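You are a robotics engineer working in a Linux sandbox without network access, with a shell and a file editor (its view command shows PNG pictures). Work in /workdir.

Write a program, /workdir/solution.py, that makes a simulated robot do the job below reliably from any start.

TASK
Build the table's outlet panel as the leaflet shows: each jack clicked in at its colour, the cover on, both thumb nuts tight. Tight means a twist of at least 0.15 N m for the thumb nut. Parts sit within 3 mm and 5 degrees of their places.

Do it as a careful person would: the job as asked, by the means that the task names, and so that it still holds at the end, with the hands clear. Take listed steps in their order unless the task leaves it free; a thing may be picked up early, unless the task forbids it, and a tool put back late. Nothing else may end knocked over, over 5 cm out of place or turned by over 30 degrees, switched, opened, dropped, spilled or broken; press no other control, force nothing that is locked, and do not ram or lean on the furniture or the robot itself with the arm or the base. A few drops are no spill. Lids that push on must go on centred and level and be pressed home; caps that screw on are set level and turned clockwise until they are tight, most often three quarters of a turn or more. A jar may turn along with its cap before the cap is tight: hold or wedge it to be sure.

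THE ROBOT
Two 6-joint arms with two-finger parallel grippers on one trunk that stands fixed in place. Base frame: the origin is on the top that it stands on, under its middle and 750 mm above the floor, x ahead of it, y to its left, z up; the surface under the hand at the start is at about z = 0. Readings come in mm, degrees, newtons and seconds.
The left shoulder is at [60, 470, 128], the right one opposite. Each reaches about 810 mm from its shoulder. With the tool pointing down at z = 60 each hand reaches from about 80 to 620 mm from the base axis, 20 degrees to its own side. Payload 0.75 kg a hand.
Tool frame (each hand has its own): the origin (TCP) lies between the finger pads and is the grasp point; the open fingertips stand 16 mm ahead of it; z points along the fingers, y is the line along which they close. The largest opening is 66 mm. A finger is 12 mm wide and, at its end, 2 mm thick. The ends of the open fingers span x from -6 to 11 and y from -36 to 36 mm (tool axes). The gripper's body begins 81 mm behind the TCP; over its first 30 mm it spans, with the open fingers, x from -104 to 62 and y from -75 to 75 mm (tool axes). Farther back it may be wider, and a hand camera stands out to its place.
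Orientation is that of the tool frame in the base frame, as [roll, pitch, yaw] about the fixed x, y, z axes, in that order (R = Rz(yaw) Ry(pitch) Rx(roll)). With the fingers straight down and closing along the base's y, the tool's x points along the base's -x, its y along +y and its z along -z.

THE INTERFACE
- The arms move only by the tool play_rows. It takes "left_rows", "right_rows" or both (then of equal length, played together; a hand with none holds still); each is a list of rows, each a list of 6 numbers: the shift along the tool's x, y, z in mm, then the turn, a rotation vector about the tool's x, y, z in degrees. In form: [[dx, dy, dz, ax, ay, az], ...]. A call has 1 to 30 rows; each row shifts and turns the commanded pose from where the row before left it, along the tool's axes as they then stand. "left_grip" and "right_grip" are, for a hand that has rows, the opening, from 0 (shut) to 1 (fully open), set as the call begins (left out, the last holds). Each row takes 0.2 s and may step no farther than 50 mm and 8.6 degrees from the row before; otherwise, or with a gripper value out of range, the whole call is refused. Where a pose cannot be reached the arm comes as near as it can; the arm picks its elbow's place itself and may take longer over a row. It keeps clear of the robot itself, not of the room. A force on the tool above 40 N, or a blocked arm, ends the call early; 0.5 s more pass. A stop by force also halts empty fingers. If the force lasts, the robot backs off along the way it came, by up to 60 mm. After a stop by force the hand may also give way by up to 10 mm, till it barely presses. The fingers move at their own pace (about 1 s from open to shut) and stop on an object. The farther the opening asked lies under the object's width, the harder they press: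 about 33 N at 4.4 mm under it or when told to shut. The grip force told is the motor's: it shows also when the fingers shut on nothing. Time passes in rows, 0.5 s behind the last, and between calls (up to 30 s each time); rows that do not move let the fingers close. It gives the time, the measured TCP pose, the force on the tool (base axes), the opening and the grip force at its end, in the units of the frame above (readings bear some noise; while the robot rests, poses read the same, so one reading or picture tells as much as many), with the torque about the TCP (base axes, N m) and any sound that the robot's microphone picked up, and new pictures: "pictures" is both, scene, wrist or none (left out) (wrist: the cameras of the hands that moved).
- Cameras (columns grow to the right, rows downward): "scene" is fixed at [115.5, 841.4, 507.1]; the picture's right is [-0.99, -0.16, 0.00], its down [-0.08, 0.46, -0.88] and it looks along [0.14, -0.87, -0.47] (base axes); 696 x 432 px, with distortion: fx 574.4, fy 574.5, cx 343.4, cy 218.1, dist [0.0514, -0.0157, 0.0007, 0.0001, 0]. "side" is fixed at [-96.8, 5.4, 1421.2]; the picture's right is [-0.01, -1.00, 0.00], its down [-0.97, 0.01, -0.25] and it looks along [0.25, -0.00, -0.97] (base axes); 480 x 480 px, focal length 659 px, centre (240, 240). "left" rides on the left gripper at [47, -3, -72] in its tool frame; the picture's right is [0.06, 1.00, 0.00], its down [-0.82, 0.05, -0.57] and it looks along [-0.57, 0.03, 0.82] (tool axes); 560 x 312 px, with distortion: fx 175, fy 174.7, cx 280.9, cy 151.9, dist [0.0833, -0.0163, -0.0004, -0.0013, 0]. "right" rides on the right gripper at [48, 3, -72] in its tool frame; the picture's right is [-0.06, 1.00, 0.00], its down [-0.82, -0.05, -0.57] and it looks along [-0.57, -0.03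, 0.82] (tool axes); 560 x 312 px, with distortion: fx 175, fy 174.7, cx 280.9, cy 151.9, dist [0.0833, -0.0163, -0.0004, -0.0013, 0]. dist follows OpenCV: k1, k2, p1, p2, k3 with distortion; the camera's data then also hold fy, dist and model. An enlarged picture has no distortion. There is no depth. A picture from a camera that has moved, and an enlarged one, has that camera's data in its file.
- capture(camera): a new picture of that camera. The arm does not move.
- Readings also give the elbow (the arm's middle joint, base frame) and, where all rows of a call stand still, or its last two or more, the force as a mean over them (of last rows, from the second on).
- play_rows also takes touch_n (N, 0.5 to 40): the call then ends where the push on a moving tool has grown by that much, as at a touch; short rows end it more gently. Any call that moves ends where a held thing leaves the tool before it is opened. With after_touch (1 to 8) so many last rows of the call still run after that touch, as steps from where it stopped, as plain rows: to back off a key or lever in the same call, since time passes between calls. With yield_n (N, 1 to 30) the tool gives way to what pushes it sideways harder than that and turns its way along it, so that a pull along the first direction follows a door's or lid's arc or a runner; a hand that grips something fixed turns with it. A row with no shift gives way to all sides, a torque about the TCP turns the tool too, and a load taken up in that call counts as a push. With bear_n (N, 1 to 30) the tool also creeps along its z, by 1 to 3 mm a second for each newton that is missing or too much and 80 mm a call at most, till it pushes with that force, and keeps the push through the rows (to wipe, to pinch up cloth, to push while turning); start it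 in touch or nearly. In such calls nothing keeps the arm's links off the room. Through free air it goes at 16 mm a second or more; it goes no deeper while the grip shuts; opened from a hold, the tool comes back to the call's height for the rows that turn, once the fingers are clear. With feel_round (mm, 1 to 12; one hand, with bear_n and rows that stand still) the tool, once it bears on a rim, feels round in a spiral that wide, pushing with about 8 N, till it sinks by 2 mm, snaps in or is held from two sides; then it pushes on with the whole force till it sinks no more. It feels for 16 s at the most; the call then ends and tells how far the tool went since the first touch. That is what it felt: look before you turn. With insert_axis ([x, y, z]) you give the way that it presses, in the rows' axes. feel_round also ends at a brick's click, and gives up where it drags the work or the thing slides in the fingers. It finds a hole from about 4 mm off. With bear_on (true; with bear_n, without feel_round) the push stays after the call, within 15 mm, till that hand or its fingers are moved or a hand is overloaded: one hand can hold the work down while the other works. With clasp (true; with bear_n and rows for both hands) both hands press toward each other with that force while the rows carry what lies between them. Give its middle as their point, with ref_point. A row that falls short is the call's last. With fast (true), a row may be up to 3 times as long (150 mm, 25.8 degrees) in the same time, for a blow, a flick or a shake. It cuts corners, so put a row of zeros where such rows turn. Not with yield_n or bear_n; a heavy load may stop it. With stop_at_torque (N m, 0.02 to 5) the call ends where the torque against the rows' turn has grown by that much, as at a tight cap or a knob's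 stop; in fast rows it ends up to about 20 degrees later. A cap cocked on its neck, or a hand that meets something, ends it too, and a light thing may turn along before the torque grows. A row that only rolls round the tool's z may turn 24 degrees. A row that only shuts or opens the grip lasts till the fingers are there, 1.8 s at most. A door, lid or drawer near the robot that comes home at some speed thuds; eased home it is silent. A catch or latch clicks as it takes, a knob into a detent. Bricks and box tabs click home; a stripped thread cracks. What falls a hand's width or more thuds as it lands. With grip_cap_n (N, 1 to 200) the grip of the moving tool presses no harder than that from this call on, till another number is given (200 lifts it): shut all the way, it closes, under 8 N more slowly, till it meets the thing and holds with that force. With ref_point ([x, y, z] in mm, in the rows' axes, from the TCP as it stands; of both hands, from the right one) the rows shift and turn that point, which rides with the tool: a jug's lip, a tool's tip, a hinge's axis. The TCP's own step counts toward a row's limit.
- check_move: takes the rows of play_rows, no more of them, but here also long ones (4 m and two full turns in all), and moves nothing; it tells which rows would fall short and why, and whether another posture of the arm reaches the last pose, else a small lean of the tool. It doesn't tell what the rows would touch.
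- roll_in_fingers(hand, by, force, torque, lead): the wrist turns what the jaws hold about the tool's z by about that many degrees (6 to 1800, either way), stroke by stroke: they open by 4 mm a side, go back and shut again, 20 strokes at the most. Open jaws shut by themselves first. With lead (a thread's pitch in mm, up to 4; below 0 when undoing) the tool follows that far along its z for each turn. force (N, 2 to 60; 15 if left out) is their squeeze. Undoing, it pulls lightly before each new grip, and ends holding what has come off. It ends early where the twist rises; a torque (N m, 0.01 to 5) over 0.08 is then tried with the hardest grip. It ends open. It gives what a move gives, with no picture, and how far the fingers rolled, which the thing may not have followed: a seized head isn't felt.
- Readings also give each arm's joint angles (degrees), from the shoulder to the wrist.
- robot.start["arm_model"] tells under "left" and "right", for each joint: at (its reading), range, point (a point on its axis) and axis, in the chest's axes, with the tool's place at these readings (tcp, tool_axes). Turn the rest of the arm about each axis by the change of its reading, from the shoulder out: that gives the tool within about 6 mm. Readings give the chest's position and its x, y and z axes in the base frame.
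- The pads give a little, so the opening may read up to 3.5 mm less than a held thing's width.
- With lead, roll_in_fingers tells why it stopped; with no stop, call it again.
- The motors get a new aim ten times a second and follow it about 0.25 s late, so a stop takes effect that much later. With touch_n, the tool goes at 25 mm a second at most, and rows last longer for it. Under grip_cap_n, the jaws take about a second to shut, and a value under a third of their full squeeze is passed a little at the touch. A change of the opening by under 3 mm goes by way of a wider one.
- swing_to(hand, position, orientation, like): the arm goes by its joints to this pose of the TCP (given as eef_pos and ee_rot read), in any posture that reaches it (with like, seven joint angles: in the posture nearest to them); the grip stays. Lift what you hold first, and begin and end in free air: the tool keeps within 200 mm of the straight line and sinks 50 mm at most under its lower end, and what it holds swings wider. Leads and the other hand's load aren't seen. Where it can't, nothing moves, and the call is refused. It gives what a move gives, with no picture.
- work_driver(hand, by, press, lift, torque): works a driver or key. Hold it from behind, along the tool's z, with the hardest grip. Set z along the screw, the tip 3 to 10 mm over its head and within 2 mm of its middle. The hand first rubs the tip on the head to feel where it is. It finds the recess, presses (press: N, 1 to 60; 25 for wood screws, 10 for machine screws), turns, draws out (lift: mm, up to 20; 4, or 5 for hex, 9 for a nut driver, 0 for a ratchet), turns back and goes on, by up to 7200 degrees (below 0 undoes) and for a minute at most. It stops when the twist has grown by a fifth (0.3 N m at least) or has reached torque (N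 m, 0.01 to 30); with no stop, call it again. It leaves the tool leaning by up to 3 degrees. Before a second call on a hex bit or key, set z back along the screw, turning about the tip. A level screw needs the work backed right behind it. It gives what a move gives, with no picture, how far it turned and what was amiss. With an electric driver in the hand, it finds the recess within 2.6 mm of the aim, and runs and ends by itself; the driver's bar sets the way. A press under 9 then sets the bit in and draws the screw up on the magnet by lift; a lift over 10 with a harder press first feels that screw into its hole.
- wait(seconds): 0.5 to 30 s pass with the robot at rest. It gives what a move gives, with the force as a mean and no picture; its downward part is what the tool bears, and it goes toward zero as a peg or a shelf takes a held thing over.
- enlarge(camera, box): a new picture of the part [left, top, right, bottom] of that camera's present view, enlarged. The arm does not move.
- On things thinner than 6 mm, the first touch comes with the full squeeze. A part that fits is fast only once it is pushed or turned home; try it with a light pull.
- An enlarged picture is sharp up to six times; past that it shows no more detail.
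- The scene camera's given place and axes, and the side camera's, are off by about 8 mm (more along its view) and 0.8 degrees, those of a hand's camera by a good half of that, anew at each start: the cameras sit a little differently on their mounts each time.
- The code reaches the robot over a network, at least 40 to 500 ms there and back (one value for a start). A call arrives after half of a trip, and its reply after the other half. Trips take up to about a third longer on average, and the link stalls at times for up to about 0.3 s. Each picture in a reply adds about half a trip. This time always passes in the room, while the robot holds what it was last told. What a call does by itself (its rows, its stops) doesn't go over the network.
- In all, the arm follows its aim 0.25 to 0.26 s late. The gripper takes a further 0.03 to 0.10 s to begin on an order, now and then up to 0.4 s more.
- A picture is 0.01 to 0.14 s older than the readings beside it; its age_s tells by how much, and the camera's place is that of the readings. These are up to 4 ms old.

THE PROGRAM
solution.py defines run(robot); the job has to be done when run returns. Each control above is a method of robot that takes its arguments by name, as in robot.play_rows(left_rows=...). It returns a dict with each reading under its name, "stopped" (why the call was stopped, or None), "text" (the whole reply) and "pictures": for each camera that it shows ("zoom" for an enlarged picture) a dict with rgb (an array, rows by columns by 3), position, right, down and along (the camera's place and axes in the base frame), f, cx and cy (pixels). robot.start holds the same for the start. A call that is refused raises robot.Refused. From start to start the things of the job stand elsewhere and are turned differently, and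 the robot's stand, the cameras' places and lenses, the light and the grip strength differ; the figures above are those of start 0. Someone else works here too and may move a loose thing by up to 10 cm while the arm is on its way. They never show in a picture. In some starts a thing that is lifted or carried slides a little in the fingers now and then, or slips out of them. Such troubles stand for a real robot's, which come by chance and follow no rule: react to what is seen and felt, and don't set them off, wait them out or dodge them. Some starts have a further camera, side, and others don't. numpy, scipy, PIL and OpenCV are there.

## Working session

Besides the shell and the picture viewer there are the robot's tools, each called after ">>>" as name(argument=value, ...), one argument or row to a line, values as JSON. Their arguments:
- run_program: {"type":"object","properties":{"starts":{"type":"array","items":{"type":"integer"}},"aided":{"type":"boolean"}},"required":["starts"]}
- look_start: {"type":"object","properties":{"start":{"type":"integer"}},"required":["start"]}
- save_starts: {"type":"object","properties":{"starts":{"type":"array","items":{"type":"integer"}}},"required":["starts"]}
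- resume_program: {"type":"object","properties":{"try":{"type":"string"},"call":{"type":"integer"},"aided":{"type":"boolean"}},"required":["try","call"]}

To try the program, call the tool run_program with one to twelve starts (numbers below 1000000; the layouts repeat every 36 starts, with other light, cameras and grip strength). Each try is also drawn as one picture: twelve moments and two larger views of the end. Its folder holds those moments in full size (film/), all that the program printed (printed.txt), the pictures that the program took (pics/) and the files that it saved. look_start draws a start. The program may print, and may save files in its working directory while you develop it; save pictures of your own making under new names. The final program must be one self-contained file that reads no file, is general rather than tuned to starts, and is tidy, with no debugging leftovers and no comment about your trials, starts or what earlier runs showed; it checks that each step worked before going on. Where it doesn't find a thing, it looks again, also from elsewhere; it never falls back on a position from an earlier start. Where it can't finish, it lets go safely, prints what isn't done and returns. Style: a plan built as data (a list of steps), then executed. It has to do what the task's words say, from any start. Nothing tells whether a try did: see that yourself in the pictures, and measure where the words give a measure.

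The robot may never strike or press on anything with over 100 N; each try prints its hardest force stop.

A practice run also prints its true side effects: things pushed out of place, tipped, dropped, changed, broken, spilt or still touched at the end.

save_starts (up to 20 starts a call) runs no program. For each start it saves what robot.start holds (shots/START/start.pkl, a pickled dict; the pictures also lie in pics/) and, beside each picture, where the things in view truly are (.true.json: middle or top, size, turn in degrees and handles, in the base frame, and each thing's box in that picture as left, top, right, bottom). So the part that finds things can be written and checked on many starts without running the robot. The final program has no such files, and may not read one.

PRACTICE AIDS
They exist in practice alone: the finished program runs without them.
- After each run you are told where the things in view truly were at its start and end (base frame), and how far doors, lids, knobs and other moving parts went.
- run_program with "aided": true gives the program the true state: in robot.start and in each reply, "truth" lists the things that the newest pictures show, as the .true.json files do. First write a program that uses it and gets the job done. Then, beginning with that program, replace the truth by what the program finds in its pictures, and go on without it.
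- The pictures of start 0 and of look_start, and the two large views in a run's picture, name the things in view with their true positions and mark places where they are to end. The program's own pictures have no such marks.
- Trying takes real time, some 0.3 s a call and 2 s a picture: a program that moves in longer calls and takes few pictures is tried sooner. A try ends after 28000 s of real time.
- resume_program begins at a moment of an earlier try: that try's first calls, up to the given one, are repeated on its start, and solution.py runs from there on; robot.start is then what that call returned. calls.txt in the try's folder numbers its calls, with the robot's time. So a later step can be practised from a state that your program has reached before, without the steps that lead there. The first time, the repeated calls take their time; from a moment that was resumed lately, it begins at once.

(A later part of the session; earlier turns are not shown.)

```bash
cd /workdir; cat src/g_find.py src/h_plan.py
```

```text
# ---------------------------------------------------------------- finding the parts

LEVEL, SPAN = 25.0, 175
FALL_LEVELS = (0, 18, 40)


class Thing:
    def __init__(self, name, T, score=0.0):
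        self.name, self.shape, self.T, self.score = name, SHAPES[name], T, score
        self.fitted = self.askew = self.ends_known = False

    @property
    def middle(self):
        return apply(self.T, (0, 0, self.shape.size[2] / 2))

    @property
    def upright(self):
        return lean_of(self.T) < 30

    @property
    def overturned(self):
        return lean_of(self.T) > 135

    def near(self, other):
        return norm(self.middle - other.middle) < (norm(self.shape.size) + norm(other.shape.size)) / 2

    def rests_on(self, others):
        """Tells whether the table or the others bear it, without its reaching far into them."""
        far, side = 5000.0, np.arange(-0.5, 0.5, 3 / norm(self.shape.size)) * norm(self.shape.size)
        grid, x, y = np.stack(np.meshgrid(side, side), -1).reshape(-1, 2), *self.middle[:2]
        under = Pinhole(pose((x, y, -far)), far, 0).cast([(self.shape, self.T)], grid)[0] - far
        ground = far - Pinhole(pose((x, y, far), turn((180, 0, 0))), far, 0).cast([(t.shape, t.T) for t in others], grid * (1, -1))[0]
        under, ground = under.reshape(len(side), -1), np.maximum(ground, 2.5).reshape(len(side), -1)
        borne = grid[(minimum_filter(under, 3) - ground).ravel() < 8]
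        steady = all(np.any(borne @ about_z(a)[:2, 0] > -3) for a in range(0, 360, 30))
        return steady and (maximum_filter(under, 3) - ground).min() > -8

    def overlaps(self, other):
        if not self.near(other):
            return False
        for a, b in ((self, other), (other, self)):
            inside = abs(apply(inv(a.T), b.middle) - (0, 0, a.shape.size[2] / 2)) - a.shape.size / 2
            if inside.max() < b.shape.size.min() / 2 - 3:
                return True
        return False


def rests(name, lying):
    """The ways a part can rest: its pose under the middle of its upper face, and that face's size and height."""
    size = SHAPES[name].size
    if name == "cover":
        return [(pose((-167.85, 0, 0)), (38.8, 51, 23.3))]
    found = []
    for R in map(turn, [(0, 0, 0)] + lying * [(90, 0, 0), (0, 90, 0), (180, 0, 0)]):
        upper = abs(R @ size).round(1) - (0, 2.4 * (size[2] > 36 and R[2, 2] > 0.5), 0)
        found.append((pose((0, 0, upper[2] / 2) - R[:, 2] * size[2] / 2, R), tuple(upper)))
    return found


def tones(colours):
    """Brightness, and tint in two components."""
    r, g, b = np.moveaxis(log_colour(colours), -1, 0)
    return (r + g + b) / 3, (r - g) / 2 ** 0.5, (r + g - 2 * b) / 6 ** 0.5


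def likeness(seen, expected, brighter=0.0, slack=0.4, tinted=True):
    """From 0 to 1: how well two tones agree, given that light and sheen change brightness and pale the tint."""
    (light, a, b), (light0, a0, b0) = seen, expected
    scale = np.clip((a * a0 + b * b0) / (a0 ** 2 + b0 ** 2 + 1e-6), 0.5, 1.55)
    off = ((a - scale * a0) ** 2 + (b - scale * b0) ** 2) / (0.15 + 0.12 * scale * np.hypot(a0, b0)) ** 2
    return 1 / (1 + off * tinted + ((light - light0 - brighter) / slack) ** 2)


def colour_match(view, shape, T):
    """How well the part's upper side has the colours that it should."""
    box_ = view.pixels(apply(T, shape.corners.reshape(-1, 3)))
    lo, hi = np.maximum(box_.min(0), 0), np.minimum(box_.max(0), view.rgb.shape[1::-1])
    uv = np.stack(np.meshgrid(*np.linspace(lo, hi, 24).T), -1).reshape(-1, 2)
    depth, expected = view.cast([(shape, T)], uv)
    lit = (abs(expected[:, None] - shape.colour).max(2) < 0.1).any(1)
    keep = view.shows(uv) & np.isfinite(depth) & lit
    if keep.sum() < 8:
        return 0.0
    seen, expected = tones(view.colours(uv[keep])), tones(expected[keep])
    brighter = np.median(seen[0] - expected[0])
    hollow = expected[0] < tones(shape.main_colour)[0] - 0.45
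    match = likeness(seen, expected, brighter, tinted=~hollow | (shape.size[0] > 40)).mean() / (1 + (brighter / 0.7) ** 2)
    plain = keep.copy()
    plain[keep] = expected[0] == np.sort(expected[0])[keep.sum() // 2]
    light = seen[0][minimum_filter(plain.reshape(24, 24), 3).ravel()[keep]]
    blemish = np.percentile(abs(light - np.median(light)), 98) if T[2, 2] < 0.87 and len(light) > 30 else 0
    return match / (1 + (blemish / 0.6) ** 4)


def end_for_end(shape, T):
    """The pose with the part's top where its foot was."""
    return T @ pose((0, 0, shape.size[2]), turn((180, 0, 0)))


def bears_marks(shape):
    return bool(np.any(shape.lo[:, 2] > shape.size[2] - 0.1))


def unevenness(view, shape, T):
    """How much the colour varies where the part's top is taken to be."""
    grid = np.stack(np.meshgrid(*[np.linspace(-side, side, 25) for side in (0.33, 0.3) * shape.size[:2]], 1), -1).reshape(-1, 3)
    seen = log_colour(view.colours(view.pixels(apply(T, grid * (1, 1, shape.size[2])))))
    return (seen - grid @ np.linalg.lstsq(grid, seen, rcond=None)[0]).std()


def outlines(view, sizes):
    """For each size of upper face: how well a rectangle's edges show at each place, and at which turn."""
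    eye, centre = view.camera[:3, 3], view.on_plane(view.centre, LEVEL)
    pixel = norm(centre - eye) / 200
    grid = (np.arange(2 * SPAN + 1) - SPAN) * pixel
    plan = centre + np.stack(np.broadcast_arrays(grid[None], grid[:, None], 0), -1)
    uv = view.pixels(plan)
    colours, shown = view.colours(uv), cv2.erode(np.float32(view.shows(uv)), np.ones((3, 3)))
    image = cv2.GaussianBlur(log_colour(colours), (0, 0), 0.5)
    best = {size: np.zeros((2,) + shown.shape, np.float32) for size in sizes}
    for yaw in range(0, 180, 10):
        M = cv2.getRotationMatrix2D((SPAN, SPAN), yaw, 1)
        turned, seen, edges = cv2.warpAffine(image, M, shown.shape), cv2.warpAffine(shown, M, shown.shape), []
        for across in (np.outer(np.ones(5), (-0.1, 0, 0.1)), np.outer((-0.1, 0, 0.1), np.ones(5))):
            edge = cv2.sqrt(cv2.transform(cv2.filter2D(turned, -1, across) ** 2, np.ones((1, 3)))) * seen
            edges.append(edge / (edge + 0.06))
        edges = [np.maximum(edges[axis] - 0.3 * edges[1 - axis], 0) for axis in (0, 1)]
        for size in sizes:
            half = np.array(size[:2]) / 2 / pixel * (eye[2] - LEVEL) / (eye[2] - size[2] - 2.5)
            sides = []
            for axis in (0, 1):
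                along = cv2.blur(edges[axis], (1, max(int(2 * half[1 - axis]) - 4, 1) | 1)[::1 - 2 * axis])
                sides += [np.roll(along, sign * round(half[axis]), 1 - axis) for sign in (-1, 1)]
            score = sum(sides) / 6 + np.minimum(np.minimum(*sides[:2]), np.minimum(*sides[2:])) / 3
            score = cv2.warpAffine(score, M, shown.shape, flags=cv2.WARP_INVERSE_MAP | cv2.INTER_LINEAR)
            np.copyto(best[size][1], yaw, where=score > best[size][0])
            np.maximum(score, best[size][0], out=best[size][0])
    return plan, pixel, tones(colours), best


def guesses(view, lying, levels):
    """(score, name, rest, place, view) where the view may show a part; lying tells for each name if it may lie."""
    ways = [(name, raised(rest, level), (*size[:2], size[2] + level))
            for name in lying for rest, size in rests(name, lying[name]) for level in levels]
    plan, pixel, colours, best = outlines(view, {size for _, _, size in ways})
    eye, found = view.camera[:3, 3], []
    alike = {name: np.float32(likeness(colours, tones(SHAPES[name].main_colour), slack=0.6)) for name in lying}
    for name, rest, size in ways:
        score, yaws = best[size]
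        score = score * cv2.blur(alike[name], (int(min(size[:2]) / pixel) | 1,) * 2) ** 0.7
        peaks = np.argwhere((score == cv2.dilate(score, np.ones((7, 7)))) & (score > 0.1))
        for row, column in peaks[np.argsort(-score[tuple(peaks.T)])][:8]:
            x, y, _ = eye + (plan[row, column] - eye) * (eye[2] - size[2] - 2.5) / (eye[2] - LEVEL)
            found.append((score[row, column], name, rest, flat(x, y, 2.5, yaws[row, column]), view))
    return found


def examine(view, name, T, shift, angle, others=(), searches=2, colour_weight=0.5, lean=0.5):
    """A resting part fitted to the view, with a score for its edges and colours."""
    shape = SHAPES[name]
    pivot, rise = np.array([0, 0, shape.size[2] / 2]), min(shift, 2.5) + 0.4 * (lean - 0.5)
    leans = [lean, lean]
    if name == "cover":
        pivot[0] = np.clip(apply(inv(T), view.on_plane(view.centre, 24))[0], -STUD_X, STUD_X)
        leans[1] = max(0.5, lean / 3)
    if (name == "barrier" or "jack" in name) and T[2, 2] > 0.9 and lean < 1:
        others, leans = list(others) + [(HOLDER, T)], [1.5, 1.5]
    spread = spread_of((shift, shift, rise), (*leans, angle), pivot, (inv(T) @ levelled(T))[:3, :3])
    T, found, _ = fit(view, shape, T, spread, others, searches)
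    thing = Thing(name, T, found * colour_match(view, shape, T) ** colour_weight)
    thing.askew = lean > 1
    return thing


def best_views(views, thing):
    """The views that show the whole thing, the sharpest first."""
    corners = apply(thing.T, thing.shape.corners.reshape(-1, 3))
    shown = [(view.shows(view.pixels(corners)).mean(), view) for view in views]
    shown.sort(key=lambda pair: norm(pair[1].camera[:3, 3] - thing.middle) / (pair[0] + 0.01))
    return [view for share, view in shown if share > (0.3 if thing.name == "cover" else 0.7)]


def confirm(views, view, name, T, around):
    """The part fitted to a view, scored by that view and by the best of the others."""
    hiding = around or (lambda _: ())
    thing = examine(view, name, T, 3, 5, hiding(view))
    if around and thing.score < 0.8:
        askew = examine(view, name, T, 5, 8, hiding(view), searches=4, lean=10)
        thing = askew if askew.score > thing.score + 0.05 else thing
    for other in [v for v in best_views(views, thing) if v is not view][:1 if thing.score > 0.4 else 0]:
        again = examine(other, name, thing.T, 2, 2, hiding(other), lean=3 if thing.askew else 0.5)
        worse, thing = sorted((thing, again), key=lambda t: t.score)
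        thing.score += 0.3 * (worse.score - thing.score)
    return thing


def find_parts(views, wanted, allowed, around=None, levels=(0,)):
    """The likely parts in the views, best first; wanted is {name: (how many, may be lying)}.

    With around, which gives the known things in a view, a part may also have fallen against these, or on them."""
    lying, effort = {name: may_lie for name, (_, may_lie) in wanted.items()}, 2 if around else 1
    pool = [guess for view in views for guess in guesses(view, lying, levels)]
    pool.sort(key=lambda guess: -guess[0])
    found = []
    for name, (count, may_lie) in wanted.items():
        shape, options = SHAPES[name], []
        sure = [t for t in found if t.score > 0.7]
        for score, _, rest, place, view in (guess for guess in pool if guess[1] == name):
            rough = Thing(name, place @ rest)
            if len(options) < effort * (200 if may_lie else 100) and allowed(rough) and not any(t.overlaps(rough) for t in sure):
                for T in (place @ flat(0, 0, 0, a) @ rest for a in (0, 90, 180, 270)):
                    options.append((Thing(name, T, score * colour_match(view, shape, T) ** 2), view))
        tried, good = [], 0
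        for rough, view in sorted(options, key=lambda option: -option[0].score):
            there = [t for t in tried if t.overlaps(rough) and (t.upright, t.overturned) == (rough.upright, rough.overturned)]
            if len(there) >= (1 if any(t.score > 0.78 for t in there) else 3) * effort:
                continue
            if len(tried) >= effort * (4 * count + 6 + 4 * may_lie) or (good >= count and not any(t.overlaps(rough) for t in tried)):
                continue
            tried.append(confirm(views, view, name, rough.T, around))
            good += tried[-1].score > 0.78 and not there
        found += [thing for thing in tried if allowed(thing)]
    chosen = []
    for thing in sorted(found, key=lambda t: -t.score - 0.05 * t.upright):
        if thing.score > 0.35 and not any(thing.overlaps(t) for t in chosen):
            chosen.append(thing)
    return chosen
# ---------------------------------------------------------------- choosing grasps

# tip: how high the fingertips hold the part for fitting it; across: the axes along which they may close then,
# with their costs; turns: the turns under which it is the same; slide: how it may shift and turn in the fingers.
# clear: the height above its seat at which it clears all else; play: how roomy the way in is; stages: for each
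# rim on the way in, the height at which it is lined up, and the gates (aim, limit) that it must then sink to.
Kind = namedtuple("Kind", "tip across turns slide clear play stages")
INTO_BAY = (17, ((4, 7.5), (-2, 4)))
MODULE = Kind(17, {1: 0}, (0, 180), (3, 0.3, 3, 0.4, 5, 0.4), 40, 1.0, (INTO_BAY,))
JACK = MODULE._replace(tip=21.5, across={1: 0, 0: 5}, clear=20, stages=((23, ((10, 13.5), (-2, 10))),))
KINDS = dict.fromkeys(("mains", "fuse", "charger", "video", "blank"), MODULE) | {
    "white carrier": MODULE._replace(turns=(0,)), "black carrier": MODULE._replace(turns=(0,)),
    "barrier": MODULE._replace(across={0: 0, 1: 25}, clear=16),
    "end block": MODULE._replace(clear=48, stages=((51, ((37, 41),)), INTO_BAY)),
    "red jack": JACK, "yellow jack": JACK, "blue jack": JACK, "green jack": JACK,
    "cover": Kind(8, {1: 0}, (0, 180), (3, 0.3, 1, 0.3, 2, 0.4), 36, 1.0, ((28, ((14, 17.5), (7, 10.5), (-3, 3.7))),)),
    "nut": Kind(3, {1: 0}, (0, 120, 240), (2.5, 0.3, 1, 0.2, 0.2, 0.2), 7, 1.5, ((10, ((-1, 7),)),))}

Grasp = namedtuple("Grasp", "arm hold width opening cost square", defaults=(True,))


def corners_of(shape, T):
    return apply(T, shape.corners.reshape(-1, 3))


class Room:
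    """What stands on the table, as boxes, to keep the hands clear of."""

    def __init__(self, things, chassis, arms):
        boxes = [(thing.T, thing.shape.lo.min(0), thing.shape.hi.max(0)) for thing in things]
        boxes += [(chassis, (-187, -25.5, 0), (187, 25.5, BAY_TOP)), (chassis, (-187, -46, 0), (187, 46, BAY_FLOOR))]
        boxes += [(chassis, (x - 3, -3, 0), (x + 3, 3, STUD_TOP)) for x in (-STUD_X, STUD_X)]
        boxes += [(np.eye(4), (-45, -45, 0), (45, 45, 600)), (np.eye(4), (-58, -58, 0), (58, 58, 60))]
        self.back = np.array([inv(b[0]) for b in boxes])
        self.lo, self.hi = (np.array([b[i] for b in boxes], float) for i in (1, 2))
        self.shoulders = [arm.kin.shoulder[:2] for arm in arms]
        self.leaflet = arms[0].leaflet

    def gap(self, points):
        local = np.einsum("bij,pj->bpi", self.back[:, :3, :3], points) + self.back[:, None, :3, 3]
        beyond = np.maximum(self.lo[:, None] - local, local - self.hi[:, None])
        gaps = [(norm(np.maximum(beyond, 0)) + np.minimum(beyond.max(2), 0)).min(), 2 * points[:, 2].min() + 2]
        for at in self.shoulders:
            out = norm(points[:, :2] - at)
            gaps += [np.maximum(out - 98, points[:, 2] - 20).min(), (out - 55).min()]
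        return min(gaps)

    def cost(self, tool, opening):
        """Grows as the hand comes near anything; infinite where it would touch."""
        points = hand_points(opening)
        world, body = apply(tool, points), points[:, 2] < -60
        gap = min(self.gap(world[~body]), self.gap(world[body]) - 4)
        return np.inf if gap < 0.5 else 60 / gap + max(self.leaflet.depth(tool), 0) / 1.5


def holding(heading, tilt, tip):
    """The tool's pose in a part's frame, with the fingertips' middle at tip."""
    R = down(heading, tilt)
    return pose(tip - R @ (FINGER_X, 0, FINGER_TIP), R)


def posture(arm, T):
    """The cost of working at this tool pose and coming down on it."""
    low, high = arm.joints_for(T), arm.joints_for(raised(T, 85))
    if not (arm.reaches(low) and arm.reaches(high) and abs(low[5] - high[5]) < 90 and low[4] > 20):
        return np.inf
    return max(0, 58 - low[2]) / 2 + max(0, abs(low[5]) - 150) / 2


def underside(shape, T):
    """In the part's frame: the middle of the side that it rests on at T, with z pointing up from there."""
    up = np.sign(T[2, :3]) * (np.arange(3) == abs(T[2, :3]).argmax())
    level = np.eye(3)[np.flatnonzero(up == 0)[0]]
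    return pose((0, 0, shape.size[2] / 2) - up * shape.size / 2, np.c_[level, np.cross(up, level), up])


def grasps(arms, thing, T, room, fitting):
    """The ways to take the thing at T, best first: for fitting it, or else for moving or tipping it."""
    size, kind, found = thing.shape.size, KINDS[thing.name], []
    frame, axes, tilts, headings = np.eye(4), kind.across, range(-35, 36, 5), (0, 180)
    if not fitting:
        frame = underside(thing.shape, T)
        size, axes = abs(frame[:3, :3].T @ size), {0: 0, 1: 0}
        tilts = (0, 10, -10, 20, -20, 30, -30, 40, -40, 45, -45, 50, -50)
    if thing.name == "nut" and fitting:
        tilts, headings = (0,), range(0, 360, 30)
    for axis, heading, tilt in product(axes, headings, tilts):
        if size[axis] > FULL_OPENING - 10:
            continue
        height = kind.tip if lean_of(T) < 30 and abs(tilt) < 40 else max(size[2] / 2 - 3, 1.5)
        hold = frame @ holding(heading + 90 * (axis == 0), tilt, (0, 0, height + 5 * abs(np.sin(np.radians(tilt)))))
        if thing.name == "nut" and fitting:
            hold = hold @ pose((FINGER_X, 0, 0))
        by_its_ends = abs(hold[2, 1]) > 0.7
        price = {size[axis] + play: room.cost(T @ hold, size[axis] + play) + extra + 40 * by_its_ends for play, extra in ((14, 0), (7, 6))}
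        opening = min(price, key=price.get)
        for arm in arms if np.isfinite(price[opening]) else ():
            cost = posture(arm, T @ hold) + price[opening] + (tilt ** 2 / 12 if fitting else abs(tilt) / 3) + axes[axis]
            if np.isfinite(cost):
                found.append(Grasp(arm, hold, size[axis], opening, cost))
    return sorted(found, key=lambda g: g.cost)


def skew_grasps(arms, thing, room):
    """Ways to take a thing that stands too near an arm's foot to be taken square: from outside, across its corners."""
    arm, found = min(arms, key=lambda a: a.bearing(thing.middle)[1]), []
    frame = flat(*thing.middle[:2], 0, arm.bearing(thing.middle)[0])
    corners = apply(inv(frame), corners_of(thing.shape, thing.T))
    (outer, _, top), width = corners.max(0), np.ptp(corners[:, 1])
    for tilt, share, play in product((20, 30), (0, 0.25, 0.5), (8, 4)):
        T, opening = frame @ holding(0, tilt, (share * outer, 0, 0.6 * top)), min(width + play, FULL_OPENING)
        cost = posture(arm, T) + room.cost(T, opening) + 40 * share - play
        found += [Grasp(arm, inv(thing.T) @ T, width, opening, cost, False)] * bool(np.isfinite(cost))
    return sorted(found, key=lambda g: g.cost)


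def best_route(choices, goals, room, permits=lambda grasp, goal: True):
    """The cheapest (cost, grasp, goal) that takes a thing to one of the goals."""
    best = (np.inf, None, None)
    for grasp in choices:
        for goal in goals if grasp.cost < best[0] else ():
            cost = grasp.cost + posture(grasp.arm, goal @ grasp.hold)
            if cost < best[0]:
                cost += room.cost(goal @ grasp.hold, grasp.width + 7)
                best = (cost, grasp, goal) if cost < best[0] and permits(grasp, goal) else best
    return best
```

```bash
cd /workdir; cat src/i_look.py src/j_work.py
```

```text
# ---------------------------------------------------------------- keeping track of the table

# The spots that the cameras look at, as rings round a shoulder: (radius, bearings outward from straight ahead).
SURVEYS = (((170, (80, 30, -20, -80)), (300, (-83, -48, -13, 22)), (430, (17, -8, -33, -58, -80)), (560, (-66, -43, -20, 3))),
           ((140, (110, 55, -50, -105)), (240, (-100, -65, -30, 5, 45)), (365, (28, 0, -24, -46, -69, -92)),
            (495, (-88, -70, -50, -31, -10, 12))))


class Bench:
    """The arms, and what is known of the things on the table."""

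    def __init__(self, robot):
        self.robot, self.leaflet = robot, Leaflet()
        self.arms = [Arm(robot, hand, self.leaflet) for hand in ("left", "right")]
        self.calibration = Calibration(self.arms)
        self.things, self.chassis, self.busy, self.maps, self.tries = [], None, None, [], 0

    def use(self, arm):
        """Sends the other arm out of the way."""
        if self.busy is not arm:
            self.arms[arm is self.arms[0]].park()
        self.busy = arm

    def calibrate(self):
        for arm in self.arms[::-1]:
            self.use(arm)
            arm.sync()
            self.calibration.first_look(arm)
            self.calibration.tour(arm)
        self.chassis = Thing("chassis", self.calibration.chassis)
        self.leaflet.narrow_down(self.chassis.T, [])

    def room(self, without=None):
        return Room([t for t in self.things if t is not without], self.chassis.T, self.arms)

    def around(self, view, *without):
        """The things that may hide others in this view."""
        near = [t for t in self.things + [self.chassis] if t not in without]
        return [(t.shape, t.T) for t in near if t.shape.size[0] > 100 or
                np.all(abs(view.pixels(t.middle) - view.centre) < view.centre + 100)]

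    def look_at(self, point, distance, arm=None, heading=None, slant=0, box=WIDE_BOX):
        if arm is None:
            arm = min(self.arms, key=lambda a: a.bearing(point)[1] - 60 * (a is self.busy))
        self.use(arm)
        q = arm.facing(np.asarray(point, float), distance, heading, slant)
        if q is None:
            return None
        arm.travel(q, opening=FULL_OPENING, may_fall_short=True)
        return arm.picture(box)

    def survey(self, rings):
        views = []
        for arm in sorted(self.arms, key=lambda a: a is not self.busy):
            outward = np.sign(arm.kin.shoulder[1])
            spots = [arm.kin.shoulder[:2] + r * about_z(outward * a)[:2, 0] for r, bearings in rings for a in bearings]
            views += [self.look_at((x, y, 20), 340, arm) for x, y in spots if y < 475]
        views = [view for view in views if view]
        self.maps += [Roughness(view) for view in views]
        return views

    def may_be(self, thing, lost=None):
        """Tells whether a loose thing could be there; one that was lost may lie on or against other things."""
        if not (95 < min(arm.bearing(thing.middle)[1] for arm in self.arms) < 680 and thing.middle[0] > -60):
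            return False
        known = [t for t in self.things + [self.chassis] if t is not lost and t.near(thing)]
        bearing = [t for t in known if lost and (t.fitted or t.shape.size[0] > 100)]
        if any(thing.overlaps(t) for t in known if t not in bearing):
            return False
        return thing.rests_on(bearing) if lost else -8 < corners_of(thing.shape, thing.T)[:, 2].min() < 15

    def look_closer(self, views, thing, may_lie, allowed, around, levels):
        """The thing as a closer view shows it."""
        view = self.look_at(thing.middle, 200, slant=20) if thing.name != "cover" else None
        if view is None:
            return thing
        same = examine(view, thing.name, thing.T, 3, 4, around(view) if around else (), lean=3 if thing.askew else 0.5)
        views = [view] + best_views(views, thing)[:1 if around else 0]
        anew = find_parts(views, {thing.name: (1, may_lie)}, lambda t: thing.overlaps(t) and allowed(t), around, levels)
        return max([same] + anew[:1], key=lambda t: t.score + 0.05 * t.upright)

    def identify(self, views, wanted, lost=None, levels=(0,)):
        """The wanted things that the views show, with a closer look at the doubtful."""
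        allowed, around, seen = lambda t: self.may_be(t, lost), lost and (lambda view: self.around(view, lost)), []
        for thing in find_parts(views, wanted, allowed, around, levels):
            (count, may_lie), alike = wanted[thing.name], [t for t in seen if t.name == thing.name]
            enough = sum(t.score > max(0.62, min(thing.score + 0.15, 0.74)) for t in alike) >= count
            if not enough and len(alike) < count + 2:
                sure = thing.score > 0.74 and thing.upright and not thing.askew
                seen.append(thing if sure else self.look_closer(views, thing, may_lie, allowed, around, levels))
                note("cand", thing.name, thing.middle, "%.2f %.2f" % (thing.score, seen[-1].score), round(lean_of(seen[-1].T)), seen[-1].askew)
        chosen = []
        for thing in sorted(seen, key=lambda t: -t.score):
            if (thing.score > max(0.62 - 0.03 * self.tries, 0.5) and not any(thing.overlaps(t) for t in chosen)
                    and sum(t.name == thing.name for t in chosen) < wanted[thing.name][0]):
                chosen.append(thing)
        return chosen

    def find_all(self, names):
        """Surveys the table until as many things of each name are known as are listed."""
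        for rings in SURVEYS:
            counts = {name: names.count(name) - sum(t.name == name for t in self.things) for name in SHAPES}
            wanted = {name: (count, "jack" in name or (self.tries > 1 and name != "cover")) for name, count in counts.items() if count > 0}
            for thing in self.identify(self.survey(rings), wanted) if wanted else ():
                thing.ends_known = thing.upright and self.tries == 0
                self.things.append(thing)
        self.leaflet.narrow_down(self.chassis.T, self.things)

    def find_again(self, thing):
        """Looks for a thing in any posture: round where it was, then all over the table."""
        def rounds(near):
            views = []
            for shifts, levels in ((((0, 0), (-50, 30)), (0,)), (((90, 0), (-45, 100), (-45, -100)), FALL_LEVELS)):
                views += [self.look_at((*(near + shift), 20), 300, slant=10) for shift in shifts]
                yield [view for view in views if view], levels
            yield self.survey(SURVEYS[self.tries % 2]), (0,)

        seen = []
        for views, levels in rounds(thing.middle[:2]):
            seen += self.identify(views, {thing.name: (1, thing.name != "cover")}, thing, levels)
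            if any(t.score > 0.72 for t in seen):
                break
        if not seen:
            raise Trouble(f"the {thing.name} was not found")
        best = max(seen, key=lambda t: t.score)
        thing.T, thing.askew, thing.fitted, thing.ends_known = best.T, best.askew, False, False

    def close_view(self, thing, out):
        """A view of the thing from close by, from the side that out points to, or None."""
        for arm in sorted(self.arms, key=lambda a: a.bearing(thing.middle)[1]):
            heading = np.degrees(np.arctan2(-out[1], -out[0]))
            T = pose((*(thing.middle + out)[:2], max(thing.middle[2] + 55, 80)), down(heading))
            if arm.reaches(arm.joints_for(T)):
                self.use(arm)
                if arm.may_go(T):
                    arm.travel(arm.joints_for(T), opening=FULL_OPENING)
                    view = arm.picture()
                    self.expect(view, thing, 4, 4)
                    return view
        return None

    def tell_ends(self, thing):
        """Turns the thing's pose round if a close view shows its foot where its top was taken to be."""
        shape, lying = thing.shape, 45 < lean_of(thing.T) < 135
        for side in (0, 1) if lying or thing.name == "end block" else ():
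            view = self.close_view(thing, (45 * thing.T[:3, 2] if lying else 12 * thing.T[:3, 0]) * (1 - 2 * side))
            if view is None:
                continue
            ends = [examine(view, thing.name, T, 1, 1, self.around(view, thing)) for T in (thing.T, end_for_end(shape, thing.T))]
            shown = side if lying else int(thing.overturned)
            if not lying:
                is_top = fit(view, COUNTERSINK, ends[shown].T, spread_of((0.4, 0.4, 0.05), 0.01), [(shape, ends[shown].T)], 0)[1] < 0.8
            elif bears_marks(shape) and thing.name not in ("nut", "end block"):
                is_top = min(unevenness(view, shape, raised(ends[shown].T, z)) for z in (-1, 0, 1)) > 0.11
            else:
                is_top = ends[shown].score > ends[1 - shown].score
            note("ENDS", thing.name, side, is_top, ends[0].score * 100, ends[1].score * 100)
            thing.T = ends[shown if is_top else 1 - shown].T
            break
        thing.ends_known = True

    def panel(self):
        """The chassis and all that is fitted to it, as one shape."""
        parts = [self.chassis] + [thing for thing in self.things if thing.fitted]
        return Shape([(apply(inv(self.chassis.T) @ thing.T, corners), colour, disc) for thing in parts
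                      for corners, colour, disc in zip(thing.shape.corners, thing.shape.colour, thing.shape.disc)], 1.5)

    def find_panel(self):
        """Looks for the chassis again, as it may have been moved."""
        for shift in ((0, 0), (-60, -60), (-60, 60), (60, 0)):
            view = self.look_at((*(self.chassis.T[:2, 3] + shift), 0), 300, heading=0, box=FAR_BOX)
            if view is not None:
                fits = [fit(view, self.panel(), levelled(rough), spread_of((3, 3, 1), (0.3, 0.3, 1)), searches=3)
                        for rough in (self.chassis.T, chassis_by_strips(view)) if rough is not None]
                T, found, _ = max(fits, key=lambda result: result[1])
                note("panel", ["%.2f" % f[1] for f in fits], step_of(inv(self.chassis.T) @ T))
                if found > 0.55:
                    return self.shift_panel(levelled(T))
        raise Trouble("the chassis was not found")

    def relocate(self, view, thing, shift, angle, least=0.45):
        """Corrects a resting thing's pose from a view; tells whether the view showed it there."""
        seen = examine(view, thing.name, thing.T, shift, angle, self.around(view, thing), 3 if shift > 2 else 2, 0.25,
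                       lean=angle + 0.6 if thing.askew else 0.5)
        note("reloc", thing.name, "%.2f" % seen.score, step_of(inv(thing.T) @ seen.T))
        if seen.score > least:
            thing.T = seen.T
        return seen.score > least

    def expect(self, view, thing, shift, angle):
        if view is None or not self.relocate(view, thing, shift, angle):
            raise Trouble(f"the {thing.name} is not where it was expected")

    def shift_panel(self, T):
        """Takes a new pose of the chassis for all that is fitted to it."""
        change = T @ inv(self.chassis.T)
        for thing in self.things:
            thing.T = change @ thing.T if thing.fitted else thing.T
        self.chassis.T = T

    def clutter(self, points):
        """How strong the edges are that the survey showed at these points on the table."""
        seen = [roughness.at(points) for roughness in self.maps]
        return min((np.percentile(values, 90) for values in seen if np.isfinite(values).all()), default=0.05)
# ---------------------------------------------------------------- handling the parts

FIRM_HOLD = (0.5, 0.25, 0.6, 0.4, 0.4, 0.3)
TRAY_FLOOR = 5.0


def in_part(spread, hold):
    """A spread given in the tool's axes, about the fingertips, as one in the held part's axes."""
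    return spread_of(spread[:3], spread[3:], apply(hold, (FINGER_X, 0, FINGER_TIP - 4)), hold[:3, :3])


class Handler(Bench):
    """Takes parts up and moves them. hold is the tool's pose in the held part's frame."""

    def __init__(self, robot):
        super().__init__(robot)
        self.held = self.grasp = self.gripped = self.hold = self.taken_from = None
        self.dice, self.asked = np.random.default_rng(0), {}

    def come_over(self, thing, grasp, height, spread, level=None):
        """Centres the open fingers above the thing; level is the height of what it stands on, where that is known."""
        arm = grasp.arm
        if arm.cramped(thing.T):
            arm.hold_still(3, opening=grasp.opening)
        for _ in range(4):
            arm.settle_on(raised(thing.T @ grasp.hold, height), 20, opening=grasp.opening)
            view = arm.picture()
            self.expect(view, thing, *spread)
            if level is not None:
                top = thing.shape.size[2]
                thing.T[:3, 3] = view.on_plane(view.pixels(apply(thing.T, (0, 0, top))), level + top) - top * thing.T[:3, 2]
            miss = inv(raised(thing.T @ grasp.hold, height)) @ arm.tool
            note("over", step_of(miss))
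            if norm(miss[:2, 3]) < (1.5 if level is None else 0.7) and norm(turn_of(miss[:3, :3])) < 2:
                break

    def touch_down(self, thing, grasp):
        """The height of what the thing stands on, felt with the open fingers."""
        arm = grasp.arm
        for depth in (1, 4, 7):
            T = raised(thing.T @ grasp.hold, -depth)
            arm.must(arm.move(T, 4))
            if arm.tool[2, 3] > T[2, 3] + 3:
                break
        level = apply(arm.tool, (FINGER_X, 0, FINGER_TIP))[2]
        note("level", level, thing.T[2, 3], arm.reply[arm.hand + "_force"])
        if level > TRAY_FLOOR + 3.5:
            raise Trouble(f"the fingers met something beside the {thing.name}")
        return level

    def pick(self, thing, grasp):
        arm, top = grasp.arm, corners_of(thing.shape, thing.T)[:, 2].max()
        rough, fine = (4, 3), (1.5, 1)
        if thing.name == "cover":
            end = min((apply(thing.T, (x, 0, top)) for x in (-150, 150)), key=lambda p: arm.bearing(p)[1])
            self.expect(self.look_at(end, 190, arm), thing, 4, 1)
            rough, fine = (1, 0.5), (0.5, 0.3)
        self.use(arm)
        over = top + 8 - apply(thing.T @ grasp.hold, (FINGER_X, 0, FINGER_TIP))[2]
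        arm.travel(arm.joints_for(raised(thing.T @ grasp.hold, over + 43)), opening=grasp.opening + 20, may_fall_short=True)
        self.expect(arm.picture(WIDE_BOX), thing, *rough)
        self.come_over(thing, grasp, over, fine)
        if thing.name == "nut" and thing.upright and grasp.square and not thing.askew and thing.T[2, 3] < 12:
            self.come_over(thing, grasp, over, fine, self.touch_down(thing, grasp))
        arm.must(arm.move(thing.T @ grasp.hold, 5))
        arm.hold_still(1, opening=0)
        arm.hold_still(2)
        off = step_of(inv(thing.T @ grasp.hold) @ arm.tool)
        note("shut", arm.opening, grasp.width, off)
        if not grasp.square:
            grasp = grasp._replace(width=max(arm.opening + 1, thing.shape.size.min()))
        if abs(arm.opening + 1 - grasp.width) > 3.5:
            raise Trouble(f"the fingers did not close on the {thing.name}")
        self.held, self.grasp, self.taken_from, thing.askew = thing, grasp, thing.T, False
        self.gripped = self.hold = grasp.hold @ step(off * (1, 0, 1, 0, 1, 0))

    def hover(self, T, height):
        """Carries the held thing over T, and finds from two pictures how it sits in the fingers."""
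        arm, thing = self.grasp.arm, self.held
        depth = self.hold[2, 3] if thing.upright else 30
        arm.travel(arm.joints_for(raised(T @ self.hold, height + 32)), TRAVEL_HEIGHT + depth + 5)
        far = arm.picture()
        arm.settle_on(raised(T @ self.hold, height), 20)
        near = arm.picture()
        found = self.feel_hold(near.together_with(far), may_have_slid=True)
        return far, near, found

    def feel_hold(self, view, may_have_slid=False):
        """Updates the hold from a view; returns how well that shows the thing."""
        arm, thing = self.grasp.arm, self.held
        prior, slide = arm.tool @ inv(self.gripped), KINDS[thing.name].slide
        T, found, _ = fit(view, thing.shape, prior, in_part(np.minimum(FIRM_HOLD, slide), self.gripped), searches=0)
        if may_have_slid:
            slid, better, _ = fit(view, thing.shape, prior, in_part(slide, self.gripped), searches=3)
            note("  wide", "%.2f %.2f" % (found, better), step_of(inv(prior) @ slid))
            if better > found + 0.02:
                T, found, self.gripped = slid, better, inv(slid) @ arm.tool
        if found > 0.5:
            self.hold, thing.T = inv(T) @ arm.tool, T
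        note("  hold", "%.2f" % found, step_of(inv(self.gripped) @ self.hold))
        return found

    def let_go(self, play=7):
        arm, thing = self.grasp.arm, self.held
        thing.T, self.held = thing.T if thing.fitted else arm.tool @ inv(self.hold), None
        arm.ease()
        arm.hold_still(3, opening=self.grasp.width + play)
        arm.must(arm.lift())

    def set_down(self, T):
        arm, thing = self.grasp.arm, self.held
        self.hover(T, 14)
        arm.must(arm.move(raised(T @ self.hold, -4), 3))
        note("set", step_of(inv(T) @ arm.tool @ inv(self.hold)))
        self.let_go(14)
        thing.T = pose((*thing.T[:2, 3], T[2, 3]), T[:3, :3])

    def spots(self, thing):
        """Clear places on the table, those first that both arms reach well."""
        room = self.room(thing)
        ring = np.array([(r * np.cos(a), r * np.sin(a), 4) for r in (0, 15) for a in np.arange(0, 6, 1.0)])
        disc = np.array([(x, y, 2) for x in range(-32, 33, 3) for y in range(-32, 33, 3) if np.hypot(x, y) < 33])
        spots = []
        for x in range(110, 500, 20):
            for y in range(-200, 201, 20):
                gap = min(room.gap(ring + (x, y, 0) + (0, 0, 12)), self.leaflet.foot - x - 30)
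                if gap > 25 and room.gap(ring + (x, y, 0)) > 9:
                    spots.append((max(arm.bearing((x, y))[1] for arm in self.arms) - 2 * min(gap, 34) + max(0, 170 - np.hypot(x, y)), x, y))
        for _, x, y in sorted(spots):
            if self.clutter(disc + (x, y, 0)) < 0.02:
                yield x, y

    def permits(self, grasp, *places):
        """Whether the robot would let the hand come down on a thing at each of these places."""
        for T in (place @ grasp.hold for place in places if grasp.arm.cramped(place @ grasp.hold)):
            question = (grasp.arm, T.round(1).tobytes(), round(grasp.opening))
            if question not in self.asked:
                self.use(grasp.arm)
                self.asked[question] = grasp.arm.keeps_clear(T, (80, 55, 30, -2), grasp.opening)
            if not self.asked[question]:
                return False
        return True

    def best_from(self, T, choices, goals, room):
        return best_route(choices, goals, room, lambda grasp, goal: self.permits(grasp, T, goal))

    def choices(self, thing, room, fitting):
        """The grasps of a resting thing: low ones avoid rims, and after a failure their order is shuffled."""
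        found = []
        for grasp in grasps(self.arms, thing, thing.T, room, fitting):
            tips = [(FINGER_X + x, side * (grasp.opening / 2 + y), FINGER_TIP) for x in (-4, 0, 4) for y in (0, 2, 4) for side in (-1, 1)]
            tips = apply(thing.T @ grasp.hold, tips)
            rims = 150 * self.clutter(tips) if tips[:, 2].mean() < TRAY_FLOOR + 6 else 0
            found.append(grasp._replace(cost=grasp.cost + rims + self.dice.uniform(0, 8) * self.tries))
        return [grasp._replace(cost=grasp.cost - 4 * self.tries) for grasp in sorted(found, key=lambda grasp: grasp.cost)]

    def stops(self, thing, T, x, y):
        """The poses at this spot that are a quarter turn nearer to upright than T, or upright as well."""
        ways = [rest for rest, _ in rests(thing.name, True)][1:3] if lean_of(T) > 135 else [np.eye(4)]
        return [flat(x, y, 0, yaw) @ way for yaw, way in product(range(0, 360, 30), ways)]

    def onward(self, thing, stop, goals, room):
        """The cost of going on from a stop: to a goal if the thing stands upright there, else by tipping it."""
        if lean_of(stop) < 30:
            return self.best_from(stop, grasps(self.arms, thing, stop, room, True), goals, room)[0]
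        tipped = self.stops(thing, stop, *Thing(thing.name, stop).middle[:2])
        return lean_of(stop) / 2 + self.best_from(stop, grasps(self.arms, thing, stop, room, False), tipped, room)[0]

    def way_out(self, thing, room):
        """The (cost, grasp, place) by which a thing at an arm's foot is dragged out from there."""
        bearing = min((arm.bearing(thing.middle) for arm in self.arms), key=lambda polar: polar[1])[0]
        places = [pose(45 * about_z(bearing + aside)[:, 0]) @ thing.T for aside in (0, 25, -25, 50, -50)]
        places = [T for T in places if room.gap(corners_of(thing.shape, raised(T, 3))) > 3]
        places.sort(key=lambda T: self.clutter(apply(T, thing.shape.points) * (1, 1, 0)) > 0.03)
        return self.best_from(thing.T, skew_grasps(self.arms, thing, room), places[:1], room)

    def route(self, thing, goals):
        """The next (grasp, place, whether that is one of the goals) on the thing's way."""
        room, best = self.room(thing), (np.inf, None, None, False)
        if thing.upright:
            best = self.best_from(thing.T, self.choices(thing, room, True), goals, room) + (True,)
        if best[0] < {"barrier": 130, "cover": 1e6}.get(thing.name, 45):
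            return best[1:]
        choices = (thing.name == "nut" and thing.upright and self.choices(thing, room, True)) or self.choices(thing, room, False)
        as_it_rests = inv(underside(thing.shape, thing.T))
        for count, (x, y) in zip(range(24), self.spots(thing)):
            unturned = [flat(x, y, 0, yaw) @ as_it_rests for yaw in range(0, 360, 30) if not thing.upright]
            for stop in self.stops(thing, thing.T, x, y) + unturned:
                if best_route(choices, [stop], room)[0] + 15 + lean_of(stop) / 2 < best[0]:
                    cost, grasp, _ = self.best_from(thing.T, choices, [stop], room)
                    cost += 15 + self.onward(thing, stop, goals, room) if grasp else 0
                    best = (cost, grasp, stop, False) if cost < best[0] else best
            if (best[0] < 70 and not best[3]) or (count >= 5 and best[1]):
                break
        if best[1] is None:
            best = self.way_out(thing, room) + (False,)
        if best[1] is None:
            raise Trouble(f"there is no way to take the {thing.name}")
        return best[1:]

    def fetch(self, thing, base, seat):
        """Takes the thing up in the way that suits its seat; returns the seat as turned."""
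        for _ in range(8):
            self.shift_panel(levelled(self.chassis.T))
            if not thing.ends_known:
                self.tell_ends(thing)
            lay = not thing.upright
            grasp, goal, last = self.route(thing, [base.T @ seat @ flat(0, 0, 0, a) for a in KINDS[thing.name].turns])
            note("ROUTE", thing.name, grasp.arm.hand, round(lean_of(thing.T @ grasp.hold) - 180), grasp.width, round(grasp.cost), last, goal[:2, 3], "lean", round(lean_of(thing.T)), round(lean_of(goal)), "" if grasp.square else "SKEW")
            self.pick(thing, grasp)
            if grasp.square:
                grasp.arm.must(grasp.arm.lift())
                if last:
                    return inv(base.T) @ goal
                self.set_down(goal)
            else:
                grasp.arm.must(grasp.arm.move(pose(goal[:3, 3] - self.taken_from[:3, 3]) @ grasp.arm.tool_at(grasp.arm.wish), 4))
                self.let_go(14)
            if not grasp.square or (lay and thing.upright):
                self.find_again(thing)
        raise Trouble(f"the {thing.name} could not be brought within reach")

    def free_hand(self):
        """Puts down what the working hand still holds, and lifts the hand clear."""
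        arm, thing = self.busy, self.held
        arm.hold_still(2)
        arm.lose_aim()
        loose = thing and not thing.fitted
        if loose:
            thing.T = arm.tool @ inv(self.hold)
        if loose and arm.opening > self.grasp.width / 2:
            arm.must(arm.lift())
            room, grasp = self.room(thing), self.grasp._replace(hold=self.hold, cost=0)
            ways = (np.eye(4), inv(underside(thing.shape, self.taken_from)))
            stops = [flat(x, y, 0, yaw) @ way for _, (x, y) in zip(range(4), self.spots(thing)) for yaw in range(0, 360, 45) for way in ways]
            stop = None if thing.name == "cover" else best_route([grasp], stops, room)[2]
            self.set_down(self.taken_from if stop is None else stop)
        else:
            self.held = None
            arm.hold_still(3, opening=arm.opening + 7)
            arm.must(arm.lift())
```

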